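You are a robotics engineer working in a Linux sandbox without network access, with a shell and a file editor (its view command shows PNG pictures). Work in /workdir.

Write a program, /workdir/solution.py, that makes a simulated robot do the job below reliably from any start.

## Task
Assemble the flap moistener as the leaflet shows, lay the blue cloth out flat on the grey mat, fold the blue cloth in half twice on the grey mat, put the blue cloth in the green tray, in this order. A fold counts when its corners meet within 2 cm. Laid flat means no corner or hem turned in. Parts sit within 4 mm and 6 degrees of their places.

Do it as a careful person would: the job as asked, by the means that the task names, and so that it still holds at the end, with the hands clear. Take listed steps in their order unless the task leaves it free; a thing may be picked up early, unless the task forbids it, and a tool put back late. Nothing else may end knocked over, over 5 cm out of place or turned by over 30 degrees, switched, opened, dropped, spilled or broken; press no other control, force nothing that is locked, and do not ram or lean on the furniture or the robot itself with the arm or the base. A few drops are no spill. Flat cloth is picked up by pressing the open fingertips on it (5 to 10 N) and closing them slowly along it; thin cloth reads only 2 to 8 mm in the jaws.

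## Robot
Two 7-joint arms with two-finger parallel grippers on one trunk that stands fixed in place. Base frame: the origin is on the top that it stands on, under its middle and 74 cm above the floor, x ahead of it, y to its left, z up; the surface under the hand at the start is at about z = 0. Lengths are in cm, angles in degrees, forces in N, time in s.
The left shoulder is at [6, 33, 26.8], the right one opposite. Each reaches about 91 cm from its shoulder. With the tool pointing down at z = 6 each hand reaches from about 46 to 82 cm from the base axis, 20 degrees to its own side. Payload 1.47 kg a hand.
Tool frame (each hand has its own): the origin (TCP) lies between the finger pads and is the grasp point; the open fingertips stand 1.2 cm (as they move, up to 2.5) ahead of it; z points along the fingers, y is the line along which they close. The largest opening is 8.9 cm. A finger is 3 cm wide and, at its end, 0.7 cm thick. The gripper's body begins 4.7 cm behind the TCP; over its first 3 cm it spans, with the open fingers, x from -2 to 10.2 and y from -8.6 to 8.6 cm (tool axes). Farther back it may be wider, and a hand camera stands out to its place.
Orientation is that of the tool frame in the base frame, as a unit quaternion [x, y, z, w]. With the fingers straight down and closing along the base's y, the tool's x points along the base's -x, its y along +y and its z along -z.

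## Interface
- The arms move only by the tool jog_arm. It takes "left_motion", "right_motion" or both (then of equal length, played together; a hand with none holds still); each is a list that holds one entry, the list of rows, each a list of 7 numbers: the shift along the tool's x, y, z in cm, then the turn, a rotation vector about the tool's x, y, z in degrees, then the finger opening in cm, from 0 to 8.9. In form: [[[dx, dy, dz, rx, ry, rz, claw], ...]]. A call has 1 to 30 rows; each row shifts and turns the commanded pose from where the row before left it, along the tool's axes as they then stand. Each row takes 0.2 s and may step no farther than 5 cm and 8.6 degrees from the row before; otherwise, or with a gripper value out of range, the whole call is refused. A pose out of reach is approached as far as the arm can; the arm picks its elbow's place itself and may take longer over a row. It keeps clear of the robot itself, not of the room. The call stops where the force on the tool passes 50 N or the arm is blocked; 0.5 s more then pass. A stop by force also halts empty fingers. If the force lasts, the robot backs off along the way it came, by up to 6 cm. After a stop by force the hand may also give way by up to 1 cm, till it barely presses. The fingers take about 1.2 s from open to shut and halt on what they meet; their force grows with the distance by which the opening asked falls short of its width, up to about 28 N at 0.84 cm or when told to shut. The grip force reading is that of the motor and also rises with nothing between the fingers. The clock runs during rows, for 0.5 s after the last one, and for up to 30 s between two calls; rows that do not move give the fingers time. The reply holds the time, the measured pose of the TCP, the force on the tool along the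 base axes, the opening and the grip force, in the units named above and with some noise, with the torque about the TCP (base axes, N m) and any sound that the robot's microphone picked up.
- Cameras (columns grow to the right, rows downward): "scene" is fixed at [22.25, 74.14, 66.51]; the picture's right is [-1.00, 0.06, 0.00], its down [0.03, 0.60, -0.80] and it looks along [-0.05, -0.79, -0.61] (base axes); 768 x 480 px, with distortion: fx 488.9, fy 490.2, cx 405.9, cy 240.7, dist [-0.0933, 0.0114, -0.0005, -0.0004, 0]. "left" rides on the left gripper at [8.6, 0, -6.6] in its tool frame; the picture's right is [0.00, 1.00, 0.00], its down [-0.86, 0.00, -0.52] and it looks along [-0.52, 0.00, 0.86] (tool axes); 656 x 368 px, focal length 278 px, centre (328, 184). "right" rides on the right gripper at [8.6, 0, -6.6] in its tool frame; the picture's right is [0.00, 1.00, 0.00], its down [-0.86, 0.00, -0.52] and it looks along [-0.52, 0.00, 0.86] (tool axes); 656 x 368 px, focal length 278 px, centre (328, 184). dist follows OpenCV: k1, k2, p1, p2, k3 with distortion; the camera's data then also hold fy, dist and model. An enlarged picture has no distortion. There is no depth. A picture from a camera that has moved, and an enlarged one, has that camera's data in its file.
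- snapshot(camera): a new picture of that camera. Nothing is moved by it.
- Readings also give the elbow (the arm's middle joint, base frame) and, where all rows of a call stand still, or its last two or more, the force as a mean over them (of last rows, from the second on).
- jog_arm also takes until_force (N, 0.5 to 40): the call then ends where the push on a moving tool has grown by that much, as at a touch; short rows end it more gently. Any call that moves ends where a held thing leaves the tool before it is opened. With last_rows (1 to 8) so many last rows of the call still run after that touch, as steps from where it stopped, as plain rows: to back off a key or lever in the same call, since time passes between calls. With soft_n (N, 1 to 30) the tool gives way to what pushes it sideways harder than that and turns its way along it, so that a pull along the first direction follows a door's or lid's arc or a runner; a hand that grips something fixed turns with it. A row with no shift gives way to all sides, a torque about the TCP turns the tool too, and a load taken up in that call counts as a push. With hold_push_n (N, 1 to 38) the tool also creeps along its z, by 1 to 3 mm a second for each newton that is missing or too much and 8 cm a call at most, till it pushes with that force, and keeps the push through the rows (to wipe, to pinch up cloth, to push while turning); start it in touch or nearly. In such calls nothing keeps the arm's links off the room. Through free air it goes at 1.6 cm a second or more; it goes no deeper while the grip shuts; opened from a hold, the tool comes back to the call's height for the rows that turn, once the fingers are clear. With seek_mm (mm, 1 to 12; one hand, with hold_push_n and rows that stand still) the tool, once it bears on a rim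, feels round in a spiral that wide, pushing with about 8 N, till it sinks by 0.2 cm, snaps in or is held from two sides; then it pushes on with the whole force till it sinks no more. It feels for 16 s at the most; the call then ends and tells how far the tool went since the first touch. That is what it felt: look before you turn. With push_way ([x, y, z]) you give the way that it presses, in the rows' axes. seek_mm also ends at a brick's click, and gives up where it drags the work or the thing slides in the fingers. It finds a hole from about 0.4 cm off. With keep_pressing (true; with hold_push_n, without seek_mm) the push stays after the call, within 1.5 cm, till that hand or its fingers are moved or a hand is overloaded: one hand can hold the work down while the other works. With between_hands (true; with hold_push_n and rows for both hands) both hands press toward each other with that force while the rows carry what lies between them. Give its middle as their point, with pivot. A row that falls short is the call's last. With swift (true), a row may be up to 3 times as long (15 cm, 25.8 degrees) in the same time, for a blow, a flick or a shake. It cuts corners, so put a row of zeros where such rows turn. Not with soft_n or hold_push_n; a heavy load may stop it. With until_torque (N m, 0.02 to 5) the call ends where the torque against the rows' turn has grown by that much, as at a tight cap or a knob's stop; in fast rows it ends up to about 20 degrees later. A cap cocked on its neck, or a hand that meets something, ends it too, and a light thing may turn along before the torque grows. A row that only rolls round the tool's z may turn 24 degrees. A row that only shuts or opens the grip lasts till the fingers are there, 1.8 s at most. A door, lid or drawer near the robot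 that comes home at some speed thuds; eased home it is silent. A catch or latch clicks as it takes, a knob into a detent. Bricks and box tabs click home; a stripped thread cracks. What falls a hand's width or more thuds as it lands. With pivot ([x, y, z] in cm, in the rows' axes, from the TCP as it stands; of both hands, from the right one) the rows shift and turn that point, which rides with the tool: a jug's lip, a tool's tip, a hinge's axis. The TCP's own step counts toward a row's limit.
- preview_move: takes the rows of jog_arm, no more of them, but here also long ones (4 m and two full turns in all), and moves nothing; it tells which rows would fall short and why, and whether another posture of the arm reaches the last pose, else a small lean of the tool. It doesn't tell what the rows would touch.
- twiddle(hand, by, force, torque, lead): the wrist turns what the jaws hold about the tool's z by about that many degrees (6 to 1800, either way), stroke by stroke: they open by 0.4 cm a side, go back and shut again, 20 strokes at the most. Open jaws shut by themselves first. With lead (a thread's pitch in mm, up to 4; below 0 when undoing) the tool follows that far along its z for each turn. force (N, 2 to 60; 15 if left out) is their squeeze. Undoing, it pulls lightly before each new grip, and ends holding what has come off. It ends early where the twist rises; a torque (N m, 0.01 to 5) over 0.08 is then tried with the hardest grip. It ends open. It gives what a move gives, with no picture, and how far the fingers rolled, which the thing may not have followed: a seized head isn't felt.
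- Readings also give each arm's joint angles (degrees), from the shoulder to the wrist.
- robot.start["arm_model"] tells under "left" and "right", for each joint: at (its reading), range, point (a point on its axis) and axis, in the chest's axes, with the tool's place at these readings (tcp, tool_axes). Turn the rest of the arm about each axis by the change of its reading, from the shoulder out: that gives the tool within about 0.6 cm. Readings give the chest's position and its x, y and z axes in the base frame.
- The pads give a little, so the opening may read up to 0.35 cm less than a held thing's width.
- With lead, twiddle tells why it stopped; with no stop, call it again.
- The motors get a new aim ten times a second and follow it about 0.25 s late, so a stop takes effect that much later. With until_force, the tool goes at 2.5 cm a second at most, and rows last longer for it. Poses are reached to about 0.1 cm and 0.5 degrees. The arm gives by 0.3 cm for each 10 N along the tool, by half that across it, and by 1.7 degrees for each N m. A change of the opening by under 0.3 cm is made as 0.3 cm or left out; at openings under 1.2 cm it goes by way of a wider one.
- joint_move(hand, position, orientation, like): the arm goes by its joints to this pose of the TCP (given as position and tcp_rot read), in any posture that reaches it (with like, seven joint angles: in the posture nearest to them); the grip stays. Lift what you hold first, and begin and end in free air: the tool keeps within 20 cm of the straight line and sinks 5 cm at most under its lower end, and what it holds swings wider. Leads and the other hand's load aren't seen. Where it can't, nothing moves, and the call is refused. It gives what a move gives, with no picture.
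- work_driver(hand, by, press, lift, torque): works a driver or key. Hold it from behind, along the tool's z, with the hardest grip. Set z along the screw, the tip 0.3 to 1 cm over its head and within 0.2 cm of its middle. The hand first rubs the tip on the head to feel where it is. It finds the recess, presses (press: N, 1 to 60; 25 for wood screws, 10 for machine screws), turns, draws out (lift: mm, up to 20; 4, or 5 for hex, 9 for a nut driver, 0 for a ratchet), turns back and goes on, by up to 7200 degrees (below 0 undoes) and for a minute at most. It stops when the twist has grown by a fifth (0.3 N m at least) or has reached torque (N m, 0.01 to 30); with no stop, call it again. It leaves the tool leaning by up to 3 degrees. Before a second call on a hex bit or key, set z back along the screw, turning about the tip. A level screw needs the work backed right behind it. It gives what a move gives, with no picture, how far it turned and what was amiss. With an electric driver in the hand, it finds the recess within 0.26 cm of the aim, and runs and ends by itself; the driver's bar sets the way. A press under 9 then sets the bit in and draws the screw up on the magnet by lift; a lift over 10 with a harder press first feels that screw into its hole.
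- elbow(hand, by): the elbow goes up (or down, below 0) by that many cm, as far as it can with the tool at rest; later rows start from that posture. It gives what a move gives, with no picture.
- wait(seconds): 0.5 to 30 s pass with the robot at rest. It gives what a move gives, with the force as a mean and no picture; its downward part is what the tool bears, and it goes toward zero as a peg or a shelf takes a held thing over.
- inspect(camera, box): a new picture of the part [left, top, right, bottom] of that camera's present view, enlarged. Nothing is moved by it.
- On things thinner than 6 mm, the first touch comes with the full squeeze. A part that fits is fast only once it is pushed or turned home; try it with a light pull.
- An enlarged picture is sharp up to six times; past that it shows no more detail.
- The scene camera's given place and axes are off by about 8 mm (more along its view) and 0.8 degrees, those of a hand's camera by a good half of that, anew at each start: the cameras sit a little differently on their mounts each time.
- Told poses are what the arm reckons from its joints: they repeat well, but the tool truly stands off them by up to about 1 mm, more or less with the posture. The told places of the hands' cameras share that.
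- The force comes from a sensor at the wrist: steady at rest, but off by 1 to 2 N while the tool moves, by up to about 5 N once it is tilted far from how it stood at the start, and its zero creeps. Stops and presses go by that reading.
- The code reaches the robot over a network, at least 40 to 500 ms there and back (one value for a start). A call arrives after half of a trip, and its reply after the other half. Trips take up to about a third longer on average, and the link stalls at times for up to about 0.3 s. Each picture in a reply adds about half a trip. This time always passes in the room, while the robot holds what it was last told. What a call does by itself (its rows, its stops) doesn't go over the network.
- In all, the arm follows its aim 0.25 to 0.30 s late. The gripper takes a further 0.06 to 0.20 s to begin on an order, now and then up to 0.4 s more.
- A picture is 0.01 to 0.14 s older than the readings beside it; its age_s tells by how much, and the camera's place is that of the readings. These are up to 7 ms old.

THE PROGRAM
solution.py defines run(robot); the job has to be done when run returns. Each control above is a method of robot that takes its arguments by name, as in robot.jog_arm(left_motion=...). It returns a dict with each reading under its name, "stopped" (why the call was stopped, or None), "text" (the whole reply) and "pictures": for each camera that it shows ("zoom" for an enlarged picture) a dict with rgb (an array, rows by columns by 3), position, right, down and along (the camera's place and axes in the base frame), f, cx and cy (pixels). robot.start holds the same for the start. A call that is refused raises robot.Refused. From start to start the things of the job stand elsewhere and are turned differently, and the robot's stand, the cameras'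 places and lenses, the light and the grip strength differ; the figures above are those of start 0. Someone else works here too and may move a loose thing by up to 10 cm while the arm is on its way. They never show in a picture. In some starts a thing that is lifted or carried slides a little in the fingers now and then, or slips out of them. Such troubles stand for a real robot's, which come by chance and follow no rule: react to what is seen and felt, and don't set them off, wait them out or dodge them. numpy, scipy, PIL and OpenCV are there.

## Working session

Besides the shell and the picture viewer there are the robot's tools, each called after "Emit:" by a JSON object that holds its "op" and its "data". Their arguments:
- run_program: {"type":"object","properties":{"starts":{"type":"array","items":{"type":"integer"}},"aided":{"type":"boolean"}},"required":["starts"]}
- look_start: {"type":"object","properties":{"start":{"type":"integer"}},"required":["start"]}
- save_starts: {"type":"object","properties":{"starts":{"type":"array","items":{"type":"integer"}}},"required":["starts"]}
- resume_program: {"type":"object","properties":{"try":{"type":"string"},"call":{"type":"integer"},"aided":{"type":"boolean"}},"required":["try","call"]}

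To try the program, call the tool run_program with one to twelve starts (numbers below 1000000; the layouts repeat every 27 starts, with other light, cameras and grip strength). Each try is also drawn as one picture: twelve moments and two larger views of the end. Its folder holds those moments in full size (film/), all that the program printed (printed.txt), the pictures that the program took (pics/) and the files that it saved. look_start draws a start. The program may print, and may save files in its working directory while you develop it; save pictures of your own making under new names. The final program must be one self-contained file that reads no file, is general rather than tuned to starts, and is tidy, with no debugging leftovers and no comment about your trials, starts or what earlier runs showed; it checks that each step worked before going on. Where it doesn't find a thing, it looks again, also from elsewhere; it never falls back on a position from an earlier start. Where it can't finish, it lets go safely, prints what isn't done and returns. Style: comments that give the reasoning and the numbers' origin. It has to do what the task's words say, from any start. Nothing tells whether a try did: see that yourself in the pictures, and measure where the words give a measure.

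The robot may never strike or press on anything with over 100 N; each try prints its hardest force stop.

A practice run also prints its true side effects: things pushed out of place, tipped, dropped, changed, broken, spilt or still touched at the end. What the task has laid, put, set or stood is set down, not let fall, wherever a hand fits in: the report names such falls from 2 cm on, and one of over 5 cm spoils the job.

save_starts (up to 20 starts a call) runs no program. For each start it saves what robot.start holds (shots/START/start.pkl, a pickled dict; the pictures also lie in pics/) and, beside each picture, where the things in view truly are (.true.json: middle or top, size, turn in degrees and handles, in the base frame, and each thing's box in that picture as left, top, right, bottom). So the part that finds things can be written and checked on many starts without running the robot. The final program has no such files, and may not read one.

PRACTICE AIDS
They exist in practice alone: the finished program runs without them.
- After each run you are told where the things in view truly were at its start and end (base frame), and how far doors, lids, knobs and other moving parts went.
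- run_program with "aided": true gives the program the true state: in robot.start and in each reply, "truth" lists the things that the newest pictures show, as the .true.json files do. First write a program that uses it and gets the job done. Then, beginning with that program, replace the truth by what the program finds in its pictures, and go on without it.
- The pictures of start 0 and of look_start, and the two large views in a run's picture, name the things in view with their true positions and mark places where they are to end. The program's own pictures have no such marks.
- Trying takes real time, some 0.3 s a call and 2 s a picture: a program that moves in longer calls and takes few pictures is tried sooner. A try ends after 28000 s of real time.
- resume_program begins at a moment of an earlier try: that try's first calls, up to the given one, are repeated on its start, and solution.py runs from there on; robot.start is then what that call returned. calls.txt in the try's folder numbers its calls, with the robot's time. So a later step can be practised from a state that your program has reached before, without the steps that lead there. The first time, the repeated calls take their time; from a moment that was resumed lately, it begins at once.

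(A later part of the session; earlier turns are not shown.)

```bash
cd /workdir; cat src/b_arm.py src/c_robot.py
```

```text
# ---------------------------------------------------------------------------------------------
# The arms: kinematics, clearance and paths
# ---------------------------------------------------------------------------------------------

FULL_OPEN = 8.9
CAMERA_AT = np.array([8.6, 0.0, -6.6])     # the hand's camera in tool axes, from the data sheet
CAMERA_LEAN = 31.2                         # it looks this far across the tool's z

# Capsules (link, from, to, radius) round the right arm stretched upward, from the foot of its
# first axis, fitted to its outline in the scene camera. The left arm is its mirror image.
LINK_SHAPES = [
    (0, (0, 0, 2), (0, 0, 16), 5.4), (1, (0, 0, 16), (0, 0, 27), 5.0),
    (2, (0, 0, 27), (0, 6.5, 27), 4.8), (2, (0, 6.5, 27), (0, 6.5, 37), 4.6),
    (2, (0, 6.5, 37), (0, 0, 41), 4.6), (3, (0, 0, 41), (0, 0, 50), 4.6),
    (3, (0, 0, 50), (5, 0, 56), 4.6), (4, (5, 0, 56), (5, -8, 56), 4.6),
    (4, (5, -8, 56), (-2.5, -7, 65), 4.4), (4, (-2.5, -7, 65), (-2.5, 0, 68), 4.4),
    (5, (-2.5, 0, 68), (-2.5, 0, 76), 4.2), (5, (-2.5, 0, 76), (-2.5, -6, 84), 3.2),
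    (5, (-2.5, -6, 84), (-2.5, -6, 90), 3.4), (6, (-2.5, -2, 90), (-2.5, 2, 90), 4.2),
    (6, (-2.5, 0, 90), (-10, 0, 90), 4.2), (6, (-10, 0, 90), (-10, 0, 101), 4.2)]
# The camera mast between the arms: its foot, its bracket and its pole, measured likewise.
MAST_SHAPES = [((0, 0, 0), (0, 0, 6), 6.0), ((-8, 0, 11.5), (3.5, 0, 11.5), 3.8),
               ((-1, 0, 14), (-18, 0, 80), 2.6)]


def beads(a, b, radius):
    """A capsule as a row of spheres (x, y, z, radius)."""
    count = int(np.ceil(dist(a, b) / radius)) + 1
    return np.c_[np.linspace(a, b, count), np.full(count, radius)]


def gap(a, b):
    """The least distance between two sets of spheres."""
    return float((cdist(a[:, :3], b[:, :3]) - a[:, 3:] - b[:, 3]).min())


MAST = np.vstack([beads(*shape) for shape in MAST_SHAPES])


def tip_lead(opening):
    """How far the fingertips stand ahead of the TCP.

    The fingers ride on 5.5 cm links: 1.2 cm when open, 2.5 cm at most, as touching the top
    confirms.
    """
    return 5.5 * np.sqrt(1 - ((opening - 1.807) / 11) ** 2) - 3.004


@functools.lru_cache(maxsize=64)
def hand_shape(opening):
    """Spheres round the gripper in tool axes: the fingers, and the rest with the camera.

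    Measured with the other hand's camera: a pad is 4 cm long, a backing doubles its thickness
    from 0.9 cm behind the tip on, and then the links bow outward.
    """
    tip, half = tip_lead(opening), opening / 2
    fingers = [(x, s * (half + 0.36), tip - back, 0.38) for s in (-1, 1)
               for x in (-1.15, 0, 1.15) for back in (0.38, 2.0, 3.6)]
    fingers += [(0, s * (half + 0.7), tip - back, 0.75) for s in (-1, 1) for back in (1.5, 3.0)]
    rest = [(0, s * y, z, r) for s in (-1, 1) for y, z, r in (
        (half + 1.0, tip - 5.0, 1.1), (half + 2.7, tip - 6.2, 1.0),
        (4.1 + 0.38 * opening, -4.4 - 0.28 * opening, 1.2), (3, -6.9, 2.4), (2, -9.5, 3.8))]
    rest += [(0, 0, -6.9, 2.4), (0, 0, -13, 4.0), (-4.5, 0, -10, 2.6), (8.4, 0, -6.9, 2.2),
             (5.5, 0, -9.5, 1.6)]
    return np.array(fingers), np.array(rest)


def finger_outlines(opening):
    """The corners of the pads, backings and links of both fingers, in tool axes."""
    tip, half = tip_lead(opening), opening / 2
    pieces = ((1.6, ((-0.1, -0.1), (0.85, -0.1), (-0.1, 4.2), (0.85, 4.2))),
              (0.95, ((0.5, 0.8), (1.55, 0.8), (0.5, 4.2), (1.55, 4.2))),
              (1.6, ((0.1, 3.9), (2.0, 3.9), (4.8, 6.3), (-1.0, 6.3))))
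    return [np.array([(x, side * (half + out), tip - back) for x in (-width, width)
                      for out, back in profile]) for side in (-1, 1) for width, profile in pieces]


class Arm:
    """One arm's model and its present state."""

    def __init__(self, name, start):
        self.name = name
        model, chest = start["arm_model"][name], np.array(start["chest position"])
        self.limits = np.array(model["range"])
        # Refer the told model to the posture with all joints at zero.
        self.points = np.array(model["point"]) + chest
        self.axes = np.array([unit(a) for a in model["axis"]])
        self.tcp = np.array(model["tcp"]) + chest
        self.tool = Rotation.from_matrix(np.array(model["tool_axes"]).T).as_matrix()
        self.tcp, self.tool, self.points, self.axes, _ = self.chain(-np.array(model["at"]))
        self.base = self.points[0, :2]
        self.mirror = np.sign(self.axes[0, 2])
        foot, flip = at(self.base, 0), np.array([1, self.mirror, 1])
        shapes = [(link, beads(foot + flip * a, foot + flip * b, r))
                  for link, a, b, r in LINK_SHAPES]
        self.link_of = np.concatenate([np.full(len(s), link) for link, s in shapes])
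        self.shape = np.vstack([s for _, s in shapes])
        self.mount = np.zeros(6)
        self.busy = False
        self.read(start)
        self.aim_p, self.aim_r, self.claw = self.p, self.r, FULL_OPEN
        picture = start["pictures"][name]
        self.focal, self.frame = picture["f"], np.array(np.shape(picture["rgb"])[1::-1])

    def read(self, reply):
        name = self.name
        self.p = np.array(reply[name + "_position"])
        self.r = Rotation.from_quat(reply[name + "_tcp_rot"]).as_matrix()
        self.q = np.array(reply[name + "_joint angles"])
        self.force = np.array(reply[name + "_wrist_force"])
        self.opening = reply[name + "_opening"]

    def tips(self):
        return self.p + self.r[:, 2] * tip_lead(self.opening)

    def frame_round(self, points):
        """The box of the camera's picture, in its own proportions, that holds these points."""
        local = ((points - self.p) @ self.r - CAMERA_AT) @ turn((0, 1, 0), -CAMERA_LEAN)
        pixels = np.c_[local[:, 1], -local[:, 0]] / local[:, 2:] * self.focal + self.frame / 2
        low, high = np.clip(pixels.min(axis=0) - 12, 0, None), pixels.max(axis=0) + 12
        size = self.frame * np.clip(((high - low) / self.frame).max(), 0.4, 1)
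        corner = np.clip((low + high - size) / 2, 0, self.frame - size)
        return [int(v) for v in (*corner, *(corner + size))]

    def chain(self, q):
        """The tool's pose, the joints' points and axes, and each link's motion from zero."""
        r, t, points, axes, links = np.eye(3), np.zeros(3), [], [], []
        for point, axis, angle in zip(self.points, self.axes, q):
            links.append((r, t))
            points.append(r @ point + t)
            axes.append(r @ axis)
            r = r @ turn(axis, angle)
            t = points[-1] - r @ point
        return r @ self.tcp + t, r @ self.tool, np.array(points), np.array(axes), links

    def follow(self, p, r, q):
        """Joint angles near q for this pose, with joint 3 (the elbow's swing) kept; or None."""
        q, free = np.array(q, float), [0, 1, 3, 4, 5, 6]
        for _ in range(16):
            now_p, now_r, points, axes, _ = self.chain(q)
            skew = r @ now_r.T - now_r @ r.T
            miss = np.array([*(p - now_p) / 30, skew[2, 1] / 2, skew[0, 2] / 2, skew[1, 0] / 2])
            if np.abs(miss).max() < 2e-3:
                inside = (q > self.limits[:, 0] + 3) & (q < self.limits[:, 1] - 1.5)
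                return q if inside.all() else None
            jac = np.vstack([np.cross(axes, now_p - points).T / 30, axes.T])[:, free]
            step = jac.T @ np.linalg.solve(jac @ jac.T + 1e-3 * np.eye(6), miss)
            q[free] += np.degrees(step * min(1, 0.5 / np.abs(step).max()))
        return None

    def posture(self, p, r, swing=0.0):
        """The elbow-up posture for this pose, or None. Joint 7 is 0 with the camera outward."""
        wrist = p - 24.7 * r[:, 2]
        outward = heading(wrist[:2] - self.base)
        q = [self.mirror * outward - swing, 0, swing, 110, 0, 70,
             np.clip(self.mirror * wrap(outward - side_of(r)), -165, 165)]
        return self.follow(np.asarray(p, float), r, q)

    def spheres(self, q, opening):
        """The links, the gripper's body and the fingers as spheres in the base frame."""
        p, r, _, _, links = self.chain(q)
        arm = self.shape.copy()
        for index, (link_r, link_t) in enumerate(links):
            own = self.link_of == index
            arm[own, :3] = arm[own, :3] @ link_r.T + link_t
        fingers, body = map(np.copy, hand_shape(float(opening)))
        for part in (fingers, body):
            part[:, :3] = part[:, :3] @ r.T + p
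        return arm, body, fingers


class Rig:
    """Both arms, with what is known of the things round them."""

    def __init__(self, robot):
        self.robot = robot
        self.arms = {name: Arm(name, robot.start) for name in HANDS}
        self.obstacles = {}

    def other(self, arm):
        return self.arms["left" if arm.name == "right" else "right"]

    # ---- clearance ----

    def clearance(self, arm, q, opening, skip=(), other=None, load=None):
        """The least gap of the arm in posture q to the room, the mast, itself and `other`.

        `other` holds the other arm's spheres and `load` those of a held thing, in tool axes.
        Gaps to the robot count 1 cm less, as its own guard keeps about that margin.
        """
        if q is None:
            return -99.0
        links, body, fingers = arm.spheres(q, opening)
        hand = np.vstack([body, fingers])
        if load is not None:
            p, r = arm.chain(q)[:2]
            hand = np.vstack([hand, np.c_[load[:, :3] @ r.T + p, load[:, 3]]])
        moving = np.vstack([links[arm.link_of >= 2], hand])
        least = min(gap(moving, MAST), gap(hand, links[arm.link_of <= 3]),
                    gap(links[arm.link_of == 6], links[arm.link_of <= 2]) + 1.0) - 1.0
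        if other is not None:
            least = min(least, gap(moving, other) - 1.0)
        least = min(least, float((body[:, 2] - body[:, 3]).min()) + 1.0)
        for name, thing in self.obstacles.items():
            if name not in skip:
                least = min(least, float((thing.distance(moving[:, :3]) - moving[:, 3]).min()))
        return least

    def bulk(self, arm, q=None, opening=None):
        """All of an arm's spheres, as it stands or in posture q, for the other arm to keep off.

        The guard stops an arm about 1.4 cm sooner before the other's base and shoulder.
        """
        links, body, fingers = arm.spheres(arm.q if q is None else q,
                                           arm.claw if opening is None else opening)
        links[arm.link_of <= 2, 3] += 1.4
        return np.vstack([links, body, fingers])

    def trunk(self, arm):
        """The part of bulk() that stays where it is in any posture."""
        return arm.shape[arm.link_of <= 1] + (0, 0, 0, 1.4)

    def best_posture(self, arm, p, r, opening, skip=(), other=None, enough=2.5):
        """(clearance, posture) for a pose; the elbow swings aside only where that gains room."""
        best = (-99.0, None)
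        for swing in (0, 30, -30, 55, -55):
            q = arm.posture(p, r, swing)
            room = self.clearance(arm, q, opening, skip, other)
            room = min(room, enough) - abs(swing) / 40 if swing else room
            if room > best[0]:
                best = (room, q)
            if best[0] >= enough - abs(swing) / 40 or (q is None and dist(p[:2], arm.base) > 30):
                break
        return best

    # ---- calls ----

    def take(self, reply):
        for arm in self.arms.values():
            arm.read(reply)
        return reply

    def jog(self, paths, **options):
        """Lead one or both hands through {arm: [(position, axes, opening), ...]}.

        Returns why the robot stopped, or None; raises Trouble where an arm fell short.
        """
        count = max(len(path) for path in paths.values())
        for first in range(0, count, 30):
            motions = {}
            for arm, path in paths.items():
                rows = []
                for index in range(first, min(first + 30, count)):
                    p, r, claw = path[min(index, len(path) - 1)]
                    rows.append([*(arm.aim_r.T @ (p - arm.aim_p)).tolist(),
                                 *rotvec(arm.aim_r.T @ r).tolist(), float(claw)])
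                    arm.aim_p, arm.aim_r, arm.claw = p, r, claw
                motions[arm.name + "_motion"] = [rows]
            reply = self.take(self.robot.jog_arm(**motions, **options))
            short = "out of reach" in reply["text"]
            for arm in paths:
                astray = dist(arm.aim_p, arm.p) > 0.7
                if short or astray or reply["stopped"] or "hold_push_n" in options:
                    arm.aim_p, arm.aim_r = arm.p, arm.r
            if reply["stopped"]:
                return reply["stopped"]
            if short and any(dist(arm.p, path[min(first + 29, len(path) - 1)][0]) > 0.7
                             for arm, path in paths.items()):
                raise Trouble("an arm cannot reach its aim")
        return None

    @staticmethod
    def line(start, end, step=4.0, count=None):
        """Poses along the straight way between two (position, axes, opening)."""
        (p0, r0, c0), (p1, r1, c1) = start, end
        swing = rotvec(r0.T @ r1)
        count = count or int(max(1, np.ceil(dist(p0, p1) / step),
                                 np.ceil(np.linalg.norm(swing) / 8.0)))
        return [(p0 + (np.asarray(p1) - p0) * s, r0 @ from_rotvec(swing * s), c0 + (c1 - c0) * s)
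                for s in np.arange(1, count + 1) / count]

    def move(self, arm, p=None, r=None, claw=None, step=4.0, **options):
        """Go straight to a pose; what is left out stays as it is."""
        claw = arm.claw if claw is None else claw
        end = (arm.aim_p if p is None else np.asarray(p, float),
               arm.aim_r if r is None else r, claw)
        return self.jog({arm: self.line((arm.aim_p, arm.aim_r, claw), end, step)}, **options)

    def move_both(self, stations, step=3.0, **options):
        """Lead hands in step through stations, each {arm: (position, axes, opening)}."""
        now = {arm: (arm.aim_p, arm.aim_r, arm.claw) for arm in stations[0]}
        paths = {arm: [] for arm in now}
        for station in stations:
            count = max(len(self.line(now[arm], station[arm], step)) for arm in now)
            for arm in now:
                paths[arm] += self.line(now[arm], station[arm], count=count)
            now = station
        return self.jog(paths, **options)

    def settle(self, arm, p, r, within=0.03):
        """Trim the pose until the joints report it: a plain move may end 1 mm and 0.5 deg off."""
        for _ in range(3):
            if dist(arm.p, p) < within and np.linalg.norm(rotvec(arm.r.T @ r)) < 0.3:
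                break
            arm.aim_p, arm.aim_r = arm.p, arm.r
            self.move(arm, p, r)

    def repose(self, arm, q):
        """Bring the arm into posture q by its joints."""
        p, r = arm.chain(q)[:2]
        try:
            self.take(self.robot.joint_move(
                hand=arm.name, position=p.tolist(), like=q.tolist(),
                orientation=Rotation.from_matrix(r).as_quat().tolist()))
        except self.robot.Refused as refusal:
            raise Trouble(f"the {arm.name} arm cannot change its posture: {refusal}") from None
        arm.aim_p, arm.aim_r = (p, r) if dist(p, arm.p) < 0.5 else (arm.p, arm.r)

    # ---- ways through the room ----

    def sweep(self, arm, q0, q1):
        """Postures from q0 to q1, so close together that each is one row from the last."""
        count = 1
        while True:
            qs = np.linspace(q0, q1, count + 1)
            poses = [arm.chain(q)[:2] for q in qs]
            worst = max(max(dist(a[0], b[0]) / 4.2, np.linalg.norm(rotvec(a[1].T @ b[1])) / 7.8)
                        for a, b in zip(poses, poses[1:]))
            if worst <= 1:
                return list(qs[1:])
            count = max(count + 1, int(count * worst))

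    def climb(self, arm, q, height, drift):
        """Postures that take the tool up to this height, or None.

        Close to the robot it also drifts forward, out from under the shoulders.
        """
        p, r = arm.chain(q)[:2]
        top, qs = at(p[:2] + (drift * (p[0] < 22), 0), max(height, p[2])), [q]
        if dist(p, top) > 0.2:
            for point in np.linspace(p, top, int(np.ceil(dist(p, top) / 4)) + 1)[1:]:
                qs.append(arm.follow(point, r, qs[-1]))
                if qs[-1] is None:
                    return None
        return qs

    def route(self, arm, goal, opening, other, skip=(), load=None):
        """Postures of the lowest safe way, up, across by the joints and down; or None."""
        def room(q):
            return self.clearance(arm, q, opening, skip, other, load)

        start = arm.follow(arm.aim_p, arm.aim_r, arm.q)
        start = arm.q if start is None else start
        # Close to its ends the way may be as tight as they are.
        at_start, at_goal = min(room(start) - 0.5, 2.0), min(room(goal) - 0.5, 2.0)
        low = min(arm.p[2], arm.chain(goal)[0][2])
        best, heights = (-1.2, None), [h for h in (7, 9, 11, 14, 18, 24, 31, 38, 45) if h > low + 1]
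        for drift, height in itertools.product((0, 12), [low] + heights):
            rise, fall = (self.climb(arm, q, height, drift) for q in (start, goal))
            if rise is None or fall is None:
                continue
            upright = min(min(map(room, rise)) - at_start, min(map(room, fall)) - at_goal)
            for across in self.crossings(arm, rise[-1], fall[-1]):
                if min(arm.chain(q)[0][2] for q in across) < min(height - 1.0, 14):
                    continue
                spare = min(upright, min(map(room, across)) - max(min(at_start, at_goal), 1.0))
                if spare > best[0]:
                    best = (spare, rise[1:] + across + fall[-2::-1])
                if spare >= 0:
                    return best[1]
        return best[1]

    def crossings(self, arm, q0, q1):
        """Ways between two postures: direct, then bowed outward round the mast or the base."""
        middle = (q0 + q1) / 2
        p, r = arm.chain(middle)[:2]
        p[2] = max(p[2], min(arm.chain(q)[0][2] for q in (q0, q1)))
        out = at(unit(p[:2] - arm.base), 0)
        for shift in (0 * out, 6 * out, -6 * out, 12 * out, np.array([12.0, 0, 0])):
            via = arm.follow(p + shift, r, middle)
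            if via is not None:
                yield self.sweep(arm, q0, via) + self.sweep(arm, via, q1)

    def fixed_bulk(self, arm):
        """The spheres of an arm that others must go round: an idle arm makes way but its base."""
        return self.bulk(arm) if arm.busy else self.trunk(arm)

    def make_way(self, arm, spheres):
        """Swing an idle arm aside, unless it is well clear of these spheres already."""
        def aside(q, enough):
            """The shoulder cannot get far, but its bulge can be turned away."""
            _, shoulder, rest = np.split(self.bulk(arm, q), np.searchsorted(arm.link_of, (2, 3)))
            return min(gap(rest, spheres), enough) + 3 * min(gap(shoulder[1:], spheres) - 2.5, 0)

        if arm.busy or aside(arm.q, 8) == 8:
            return
        other, parks = self.bulk(self.other(arm)), []
        for bearing, radius in itertools.product(range(-135, 136, 15), (30, 40)):
            pose = at(arm.base + radius * way(bearing), 36), hand_down(bearing)
            q = arm.posture(*pose)
            if self.clearance(arm, q, FULL_OPEN, (), other) > 3:
                parks.append((aside(q, 12) - np.abs(q - arm.q)[:4].max() / 30, q, pose))
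        for _, q, pose in sorted(parks, key=lambda park: -park[0])[:6]:
            postures = self.route(arm, q, arm.opening, other)
            if postures is not None:
                return self.drive(arm, postures, (*pose, arm.claw))
        raise Trouble(f"the {arm.name} arm cannot make way")

    def travel(self, arm, p, r, claw=None, skip=(), load=None, also_clear=None):
        """Take the hand to a pose anywhere, round the known obstacles and the other arm."""
        claw = arm.claw if claw is None else claw
        p, widest, other = np.asarray(p, float), max(claw, arm.opening), self.other(arm)
        goal = self.best_posture(arm, p, r, claw, skip, self.fixed_bulk(other))[1]
        postures = None if goal is None else self.route(
            arm, goal, widest, self.fixed_bulk(other), skip, load)
        if postures is not None and not other.busy:
            swept = [self.bulk(arm, q, widest) for q in postures[::-2]]
            self.make_way(other, np.vstack(swept + ([] if also_clear is None else [also_clear])))
            postures = self.route(arm, goal, widest, self.bulk(other), skip, load)
        if postures is None:
            raise Trouble(f"the {arm.name} arm has no free way to {np.round(p)}")
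        self.drive(arm, postures, (p, r, claw))

    def drive(self, arm, postures, end):
        path = [(*arm.chain(q)[:2], end[2]) for q in postures[:-1]] + [end]
        path = [pose for a, b in zip([(arm.aim_p, arm.aim_r, end[2])] + path, path)
                for pose in self.line(a, b, 4.8)]
        stopped = self.jog({arm: path})
        if stopped:
            raise Trouble(stopped)
        # The robot picks the elbow's place itself; bring it back where it has wandered.
        if abs(arm.q[2] - postures[-1][2]) > 28 and arm.p[2] > 12 and not arm.busy:
            try:
                self.repose(arm, postures[-1])
            except Trouble:
                pass

    def withdraw(self, arm, height=12.0):
        """Take a hand up and out of a tight place, by short steps toward more room."""
        other = self.bulk(self.other(arm))
        steps = [3 * UP] + [at(way(angle) * 3, rise) for rise in (3, 0) for angle in range(0, 360, 45)]

        def room(p):
            return min(self.clearance(arm, arm.follow(p, arm.r, arm.q), arm.claw, (), other), 2.0)

        for _ in range(10):
            if arm.p[2] > height and room(arm.p) > 1:
                return
            step = max(steps, key=lambda step: room(arm.p + step) + step[2] / 5)
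            try:
                self.move(arm, arm.p + step, arm.r, until_force=8)
            except Trouble:
                steps = [other_step for other_step in steps if other_step is not step]

    # ---- looking ----

    def look(self, arm, points=None):
        """A view from this hand's camera; enlarged to these points, if any are given."""
        if points is None:
            picture = self.robot.snapshot(camera=arm.name)["pictures"][arm.name]
        else:
            box = arm.frame_round(points)
            picture = self.robot.inspect(camera=arm.name, box=box)["pictures"]["zoom"]
        own, other = arm.spheres(arm.q, arm.opening)[0][arm.link_of <= 4], self.other(arm)
        view = View(picture, arm, np.vstack([MAST, own, *other.spheres(other.q, other.opening)]))
        if "leaflet" in self.obstacles:
            hide_leaflet(view, self.obstacles["leaflet"])
        return view

    def look_down(self, points, distance, enlarge=False, not_from=None):
        """Take an idle hand to where its camera shows these points well, and return its view."""
        middle, options = np.mean(points, axis=0), []
        for arm in [arm for arm in self.arms.values() if not arm.busy]:
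            other = self.fixed_bulk(self.other(arm))
            for side, tilt in itertools.product(range(0, 360, 30), (0, 12, 24)):
                # The fingers fill the foot of the picture, so the points go 7 degrees higher up.
                r = hand_down(side, CAMERA_LEAN - 7 - tilt)
                eye = middle - distance * (r @ turn((0, 1, 0), 7 - CAMERA_LEAN))[:, 2]
                p = eye - r @ CAMERA_AT
                q = arm.posture(p, r)
                room = self.clearance(arm, q, FULL_OPEN, (), other)
                if room < 1.5 or (not_from is not None and dist(eye, not_from) < distance / 4):
                    continue
                sight = np.vstack([beads(eye + (x - eye) * 0.3, x + UP * 2, 1.5) for x in points])
                robot = np.vstack([MAST, other, self.bulk(arm, q)[:np.sum(arm.link_of <= 4)]])
                score = (min(room, 3) + min(gap(sight, robot), 0) - tilt / 20
                         - np.abs(q - arm.q).max() / 80 - max(abs(q[6]) - 110, 0) / 30)
                options.append((score, arm, p, r, sight))
        for _, arm, p, r, sight in sorted(options, key=lambda option: -option[0])[:4]:
            try:
                self.travel(arm, p, r, FULL_OPEN, also_clear=sight)
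                return self.look(arm, points if enlarge else None)
            except Trouble:
                continue
        raise Trouble(f"no hand gets a view of {np.round(middle)}")
```

```bash
cd /workdir; cat src/d_camera.py src/f_cloth_see.py src/g_pair.py
```

```text
# ---------------------------------------------------------------------------------------------
# Pictures
# ---------------------------------------------------------------------------------------------

class View:
    """A picture from a hand's camera.

    `mount` is the camera's error on its mount (a shift and a turn, in its own axes). All views
    of one camera share that array, so that calibrating it corrects them all.
    """

    def __init__(self, picture, arm, robot_spheres):
        self.rgb = np.asarray(picture["rgb"])
        self.hand, self.mount = arm.name, arm.mount
        self.told_p = np.array(picture["position"], float)
        told = np.array([picture["right"], picture["down"], picture["along"]], float).T
        self.told_r = Rotation.from_matrix(told).as_matrix()
        self.focal = float(picture["f"])
        self.middle = np.array([picture["cx"], picture["cy"]], float) - 0.5
        self.size = np.array(self.rgb.shape[1::-1])
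        # Ratios of brightness and colour hold in any light, so all work is done on logarithms.
        self.log = np.log(cv2.GaussianBlur(self.rgb.astype(np.float32), (0, 0), 0.6) + 12)
        self.free = np.ones(self.rgb.shape[:2], np.uint8)
        for piece in finger_outlines(arm.opening):
            self.hide(piece @ arm.r.T + arm.p)
        p, r = self.pose()
        for *centre, radius in robot_spheres:
            if (centre - p) @ r[:, 2] > radius + 4:
                self.hide(centre + (radius + 0.6) * BALL)

    def hide(self, points):
        """Mark the outline of these points as showing nothing of the top."""
        pixels = np.clip(self.project(points), -3000, 3000)
        cv2.fillConvexPoly(self.free, cv2.convexHull(np.int32(pixels)), 0)

    def pose(self, mount=None):
        mount = self.mount if mount is None else mount
        return self.told_p + self.told_r @ mount[:3], self.told_r @ from_rotvec(mount[3:])

    def project(self, points, mount=None):
        """Pixels of points in the base frame; far outside the picture for those behind it."""
        p, r = self.pose(mount)
        local = (np.asarray(points, float) - p) @ r
        return local[..., :2] / np.maximum(local[..., 2:], 1e-3) * self.focal + self.middle

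    def rays(self, pixels):
        flat = (np.asarray(pixels, float) - self.middle) / self.focal
        return np.concatenate([flat, np.ones_like(flat[..., :1])], axis=-1) @ self.pose()[1].T

    def on_level(self, pixels, z):
        """Where the rays through these pixels meet the level z."""
        p, rays = self.pose()[0], self.rays(pixels)
        return p + rays * ((z - p[2]) / np.minimum(rays[..., 2:], -1e-3))

    def sample(self, picture, pixels):
        pixels = np.clip(pixels, -9, 9000).astype(np.float32)
        return cv2.remap(picture, pixels[..., 0], pixels[..., 1], cv2.INTER_LINEAR)

    def shows(self, pixels):
        """Whether these pixels lie in the picture, with nothing of the robot before them."""
        u, v = np.moveaxis(np.clip(np.rint(pixels), -1, self.size).astype(int), -1, 0)
        inside = (u > 0) & (v > 0) & (u < self.size[0] - 1) & (v < self.size[1] - 1)
        return inside & (self.free[v * inside, u * inside] > 0)


BALL = np.array([unit(d) for d in itertools.product((-1, 0, 1), repeat=3) if any(d)])


class Chart:
    """A level grid over a square of the top, on which pictures are laid together."""

    def __init__(self, centre, half, step):
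        marks = np.arange(-half, half + step / 2, step)
        self.xy = np.stack(np.meshgrid(centre[0] + marks, centre[1] + marks), axis=-1)
        self.step = step

    def lay(self, view, picture, z):
        """A picture's values on the level z, NaN where the view does not show it."""
        pixels = view.project(np.dstack([self.xy, np.full(self.xy.shape[:2], z)]))
        values = view.sample(picture, pixels)
        values[~view.shows(pixels)] = np.nan
        return values

    def merge(self, views, cue, z):
        """The median over the views of cue(view): what stands off the level z drops out."""
        layers = np.sort([self.lay(view, cue(view), z) for view in views], axis=0)
        count = np.isfinite(layers).sum(axis=0, keepdims=True)
        low, high = (np.take_along_axis(layers, np.maximum(count - k, 0) // 2, 0) for k in (1, 0))
        return ((low + high) / 2)[0]

    def stamp(self, points, weights):
        """A kernel that sums a chart's values at these offsets with these weights."""
        cells = np.rint(np.asarray(points)[:, :2] / self.step).astype(int)
        reach = np.abs(cells).max()
        kernel = np.zeros((2 * reach + 1, 2 * reach + 1), np.float32)
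        np.add.at(kernel, (cells[:, 1] + reach, cells[:, 0] + reach), weights)
        return kernel

    def peak(self, scores):
        index = np.unravel_index(np.argmax(scores), scores.shape)
        return float(scores[index]), self.xy[index]


def gather(chart_values, kernel):
    return cv2.filter2D(np.nan_to_num(chart_values).astype(np.float32), -1, kernel,
                        borderType=cv2.BORDER_CONSTANT)


def rectangle(length, width, z, step, margin=0.0):
    """Points along the sides of a rectangle, and the outward normals there."""
    points, normals = [], []
    for normal, out, span in (((1, 0), length, width), ((0, 1), width, length)):
        along = np.arange(0, span / 2 - margin, step)
        for sign, s in itertools.product((1, -1), np.r_[-along[:0:-1], along]):
            n = sign * np.array([*normal, 0.0])
            points.append(n * out / 2 + np.cross(UP, n) * s + UP * z)
            normals.append(n)
    return np.array(points), np.array(normals)


def placed(points, pose):
    """Points of a thing's own frame in the base frame; a pose is (x, y, yaw)."""
    return points @ turn(UP, pose[2]).T + at(pose, 0)


def across_edges(view, points, tangents, reach):
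    """(pixels, normals, offsets, slopes) of the colours across the edges through these points."""
    pixels = view.project(points)
    along = view.project(points + 0.05 * tangents) - pixels
    normals = along[:, ::-1] * (-1, 1) / np.maximum(np.hypot(*along.T), 1e-9)[:, None]
    offsets = np.arange(-reach - 1, reach + 1.25, 0.5)
    colours = view.sample(view.log, pixels[:, None] + offsets[None, :, None] * normals[:, None])
    return pixels, normals, offsets[2:-2], colours[:, 4:] - colours[:, :-4]


def strongest(offsets, strength):
    """The offset of each row's peak, between the samples, and the peak's height."""
    rows, index = np.arange(len(strength)), np.argmax(strength[:, 1:-1], axis=1) + 1
    a, b, c = (strength[rows, index + k] for k in (-1, 0, 1))
    shift = np.clip((a - c) / np.minimum(2 * (a - 2 * b + c), -1e-6), -0.5, 0.5)
    return offsets[index] + 0.5 * shift, b


# ---------------------------------------------------------------------------------------------
# Seeing the cloth
# ---------------------------------------------------------------------------------------------

CLOTH_SIDE = 28.4        # the cloth is square; measured on it lying flat
OUTLINE_STEP = 0.2       # spacing of the points of an outline
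CLOTH_BLUE = 0.8         # navy() reads about 1.4 on the cloth and under 0.3 on the mat and the top


def resample(loop, step):
    loop = np.vstack([loop, loop[:1]])
    along = np.r_[0, np.cumsum(np.linalg.norm(np.diff(loop, axis=0), axis=1))]
    marks = np.arange(0, along[-1] - step / 2, step)
    return np.c_[np.interp(marks, along, loop[:, 0]), np.interp(marks, along, loop[:, 1])]


def area_of(loop):
    x, y = np.asarray(loop).T
    return float(x @ np.roll(y, -1) - y @ np.roll(x, -1)) / 2


def left_of(v):
    return np.stack([-v[..., 1], v[..., 0]], axis=-1)


def line_through(points):
    """(point, unit direction) of the line along these points, from the first toward the last."""
    vx, vy, x, y = cv2.fitLine(np.float32(points), cv2.DIST_L1, 0, 0.001, 0.001).ravel()
    along = np.array([vx, vy], float)
    return np.array([x, y], float), along * np.sign(along @ (points[-1] - points[0]))


def meeting(first, second):
    """Where two lines (point, direction) cross."""
    s = np.linalg.lstsq(np.c_[first[1], -second[1]], second[0] - first[0], rcond=None)[0]
    return first[0] + s[0] * first[1]


def bulge(points):
    """How far a run of points strays from the straight line between its ends."""
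    return float(np.abs((points - points[0]) @ left_of(unit(points[-1] - points[0]))).max())


def depth_in(loop, xy):
    """How far a point lies inside a loop (below 0: outside)."""
    return cv2.pointPolygonTest(np.float32(loop), (float(xy[0]), float(xy[1])), True)


class Corner:
    """A corner of an outline; `legs` are the lengths of straight outline ahead and behind.

    Where its tip is curled, `xy` is where its sides would meet and `cut` is how much is missing.
    """

    def __init__(self, loop, index):
        runs = [loop[(index + sense * np.arange(len(loop) // 2)) % len(loop)] for sense in (1, -1)]
        lines, self.xy = [line_through(run[3:17]) for run in runs], loop[index]
        for first, last, near in ((3, 17, 0.6), (22, 50, 4.5)):
            sides = [line_through(run[first:last]) for run in runs]
            if (max(bulge(run[first:last]) for run in runs) < 0.35
                    and dist(meeting(*sides), loop[index]) < near
                    and (first < 10 or (abs(sides[0][1] @ sides[1][1]) < 0.35
                                        and depth_in(loop, meeting(*sides)) < 0.3))):
                lines, self.xy = sides, meeting(*sides)
        self.index, self.ways = index, [line[1] for line in lines]
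        self.cut = max(-depth_in(loop, self.xy), 0.0)
        self.inward = unit(self.ways[0] + self.ways[1])
        self.angle = float(np.degrees(np.arccos(np.clip(self.ways[0] @ self.ways[1], -1, 1))))
        self.legs = [OUTLINE_STEP * next((n for n in range(5, len(run), 3) if bulge(run[:n]) > 0.6),
                                         len(run)) for run in runs]

    def oddness(self):
        """0 for a right angle, as one of the cloth's own corners makes; 1 when 40 degrees off."""
        return max(abs(self.angle - 90) - 8, 0) / 32


class Outline:
    """The cloth's outline on the top, anticlockwise."""

    def __init__(self, loop):
        self.loop = resample(loop if area_of(loop) > 0 else loop[::-1], OUTLINE_STEP)
        self.area, self.centre = area_of(self.loop), self.loop.mean(axis=0)
        ahead, behind = (np.roll(self.loop, k, axis=0) - self.loop for k in (-10, 10))
        angles = np.degrees(np.arctan2((left_of(ahead) * behind).sum(1), (ahead * behind).sum(1)))
        angles %= 360
        sharpest = ndimage.minimum_filter1d(angles, 17, mode="wrap")
        self.corners = []
        for index in np.flatnonzero((angles == sharpest) & (angles < 145)):
            corner = Corner(self.loop, index)
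            if all(dist(corner.xy, other.xy) > 1 for other in self.corners):
                self.corners.append(corner)

    def run(self, first, last):
        """The points from one index on to another."""
        count = len(self.loop)
        return self.loop[(first + np.arange((last - first) % count + 1)) % count]

    def depth(self, xy):
        return depth_in(self.loop, xy)

    def hems(self):
        """(doubt, corner, corner) for each stretch of the outline that may be a whole hem."""
        found = []
        for first, last in itertools.permutations(self.corners, 2):
            run = np.vstack([first.xy, self.run(first.index, last.index)[22:-22], last.xy])
            length = np.linalg.norm(np.diff(run, axis=0), axis=1).sum()
            if len(run) > 2 and 19 < dist(first.xy, last.xy) < CLOTH_SIDE + 2 and length < CLOTH_SIDE + 6:
                found.append((max(abs(length - CLOTH_SIDE) - 0.6, 0) / 4 + bulge(run) / 6
                              + (first.oddness() + last.oddness()) / 2
                              + (first.cut + last.cut) / 10, first, last))
        return sorted(found, key=lambda hem: hem[0])

    def ends(self):
        """The two points that lie farthest apart, as corners."""
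        spans = np.linalg.norm(self.loop[:, None] - self.loop[None], axis=2)
        return [Corner(self.loop, index) for index in np.unravel_index(spans.argmax(), spans.shape)]

    def quad(self):
        """The four corners in which the lines along its four sides meet, anticlockwise."""
        box = cv2.boxPoints(cv2.minAreaRect(np.float32(self.loop)))
        box = box if area_of(box) > 0 else box[::-1]
        ends = [int(np.argmin(np.linalg.norm(self.loop - corner, axis=1))) for corner in box]
        runs = [self.run(a, b) for a, b in zip(ends, np.roll(ends, -1))]
        if min(map(len, runs)) < 20:
            return np.array(box, float)
        lines = [line_through(run[len(run) // 10:-len(run) // 10]) for run in runs]
        return np.array([meeting(lines[k - 1], lines[k]) for k in range(4)])


def sides_of(quad):
    return np.linalg.norm(np.roll(quad, -1, axis=0) - quad, axis=1)


def trace_cloth(views, centre, reach, level):
    """(outline, whether all of it shows) of the largest blue patch round a point, or (None, False).

    Each place is taken from the first of the views that shows it.
    """
    chart = Chart(centre, reach, reach / 300)
    blue = chart.lay(views[0], navy(views[0]), level)
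    for view in views[1:]:
        blue = np.where(np.isnan(blue), chart.lay(view, navy(view), level), blue)
    mask = cv2.morphologyEx(np.uint8(np.nan_to_num(blue) > CLOTH_BLUE), cv2.MORPH_OPEN,
                            np.ones((3, 3), np.uint8))
    contours = cv2.findContours(mask, cv2.RETR_EXTERNAL, cv2.CHAIN_APPROX_NONE)[0]
    contour = max(contours, key=cv2.contourArea, default=None)
    if contour is None or cv2.contourArea(contour) * chart.step ** 2 < 60:
        return None, False
    columns, rows = contour[:, 0].T
    unseen = ndimage.binary_dilation(np.isnan(blue), iterations=3, border_value=1)
    loop = ndimage.gaussian_filter1d(chart.xy[rows, columns], 1.5, axis=0, mode="wrap")
    return Outline(loop), not unseen[rows, columns].any()
# ---------------------------------------------------------------------------------------------
# Fitting the arms to ways of the fingertips
# ---------------------------------------------------------------------------------------------

LEANS = [np.zeros(2)] + [size * way(angle) for size in (14, 28) for angle in range(0, 360, 45)]
LEAST_ROOM = 0.3         # no pose with less clearance is used
NO_WAY = (-99.0, None)


def tip_pose(tip, side, opening, lean=(0.0, 0.0)):
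    """(position, axes, opening) with the fingertips at `tip` and the wrist leaning by `lean`.

    The height is that of their lowest edge: a pad is 3 cm wide and 0.7 cm thick.
    """
    r = from_rotvec([-lean[1], lean[0], 0.0]) @ hand_down(side)
    rise = 1.5 * abs(r[2, 0]) + (opening / 2 + 0.7) * abs(r[2, 1])
    return np.asarray(tip, float) + UP * rise - r[:, 2] * tip_lead(opening), r, opening


class Spot:
    """Where a hand's fingertips are to be, with the heading of its camera and its opening."""

    def __init__(self, xy, z, side, opening=0.0, lean=(0.0, 0.0), stiff=False):
        self.tip, self.side, self.opening, self.lean = at(xy, z), side, opening, np.array(lean)
        self.key, self.stiff = tuple(np.round(np.r_[self.tip, side % 360, opening, lean], 1)), stiff

    def leans(self):
        """The further leans that it allows. On the top, both fingertips have to touch, so there
        the hand may only rock along the pads."""
        if self.stiff:
            return LEANS[:1]
        return LEANS if self.tip[2] > 0 else [rock * way(self.side) for rock in (0, 10, -10, 20, -20)]

    def cost(self, lean):
        """Leaning does most harm where the cloth is taken up or laid down."""
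        return np.linalg.norm(lean) / np.interp(self.tip[2], (0, 2.5, 8), (15, 20, 50))

    def pose(self, lean):
        """A pad that leans touches the top with its edge, so that edge goes to the place."""
        shift = at(unit(lean), 0) * -0.8 * (self.tip[2] <= 0)
        return tip_pose(self.tip + shift, self.side, self.opening, self.lean + lean)


class Planner:
    """Fits one or two arms to a row of stations {arm: Spot}, leaning the hands only if need be."""

    def __init__(self, rig):
        self.rig, self.known = rig, {}

    def option(self, arm, spot, lean):
        """(clearance, pose, posture, spheres) of one arm, were the other out of its way."""
        key = (arm.name, spot.key, *np.round(lean))
            rig, pose = self.rig, spot.pose(lean)
            q = arm.posture(pose[0], pose[1])
            room = rig.clearance(arm, q, spot.opening, (), rig.trunk(rig.other(arm)))
            self.known[key] = (room, pose, q, None if q is None else rig.bulk(arm, q, spot.opening))

    def fit(self, arm, spot, floor, other=None):
        """(score, pose, posture, spheres) of the least leaning option that has room."""
        best = (-99.0, None, None, None)
        for lean in spot.leans():
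            if max(best[0], floor) >= 2.0 - spot.cost(lean):
                break
            room, pose, q, bulk = self.option(arm, spot, lean)
            if room > LEAST_ROOM and other is not None:
                room = min(room, gap(bulk, other) - 1.0)
            if room > LEAST_ROOM:
                score = min(room, 2.0) - spot.cost(lean) - max(abs(q[6]) - 125, 0) / 30
                best = max(best, (score, pose, q, bulk), key=lambda fit: fit[0])
        return best

    def plan(self, stations, floor=-1.0):
        """(score, poses): the least clearance, less a little for leaning; NO_WAY under `floor`."""
        least, poses, before = 2.0, [], {}
        for station in stations:
            fits = {arm: self.fit(arm, spot, floor) for arm, spot in station.items()}
            if min(fit[0] for fit in fits.values()) < floor:
                return NO_WAY
            if len(fits) == 2 and gap(*(fit[3] for fit in fits.values())) < 3:
                for arm in list(fits) * 2:
                    others = fits[self.rig.other(arm)][3]
                    fits[arm] = max(self.fit(arm, station[arm], floor, others),
                                    (-98.0, *fits[arm][1:]), key=lambda fit: fit[0])
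            least = min(least, *(fit[0] for fit in fits.values()))
            # The wrist cannot roll through its stop between two stations.
            if least < floor or any(abs(fits[arm][2][6] - before[arm][2][6]) > 130 for arm in before):
                return NO_WAY
            before = fits
            poses.append({arm: fit[1] for arm, fit in fits.items()})
        return least, poses

    def passable(self, poses):
        """Whether the arms keep clear on the straight ways between these stations too."""
        rig = self.rig
        for start, end in zip(poses, poses[1:]):
            count = max(len(rig.line(start[arm], end[arm])) for arm in start) // 2 + 1
            ways = {arm: rig.line(start[arm], end[arm], count=count)[:-1] for arm in start}
            for index in range(count - 1):
                qs = {arm: arm.posture(*ways[arm][index][:2]) for arm in start}
                if any(q is None for q in qs.values()):
                    return False
                for arm, q in qs.items():
                    other = rig.other(arm)
                    spheres = rig.bulk(other, qs[other], 0) if other in qs else rig.trunk(other)
                    if rig.clearance(arm, q, ways[arm][index][2], (), spheres) < 0:
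                        return False
        return True

    def one_hand(self, ways, floor=-1.5):
        """(arm, poses, index) for the best of these (cost, spots) with either hand, or None."""
        best = (floor, None)
        for index, (cost, spots) in enumerate(ways):
            for arm in self.rig.arms.values():
                score, poses = self.plan([{arm: spot} for spot in spots], best[0] + cost)
                if poses is not None and score - cost > best[0] and self.passable(poses):
                    best = (score - cost, (arm, poses, index))
        return best[1]

    def approach(self, poses):
        """Bring the hands to the first of these stations, and an idle arm out of their way."""
        rig, hovers = self.rig, poses[0]
        for arm in hovers if len(hovers) == 1 else ():
            rig.make_way(rig.other(arm), np.vstack(
                [rig.bulk(arm, arm.posture(*pose[arm][:2])) for pose in poses]))
        for order in itertools.permutations(hovers):
            try:
                for arm in order:
                    rig.travel(arm, *hovers[arm])
                    arm.busy = True
                return
            except Trouble as trouble:
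                last = trouble
                for arm in hovers:
                    arm.busy = False
        raise last
```

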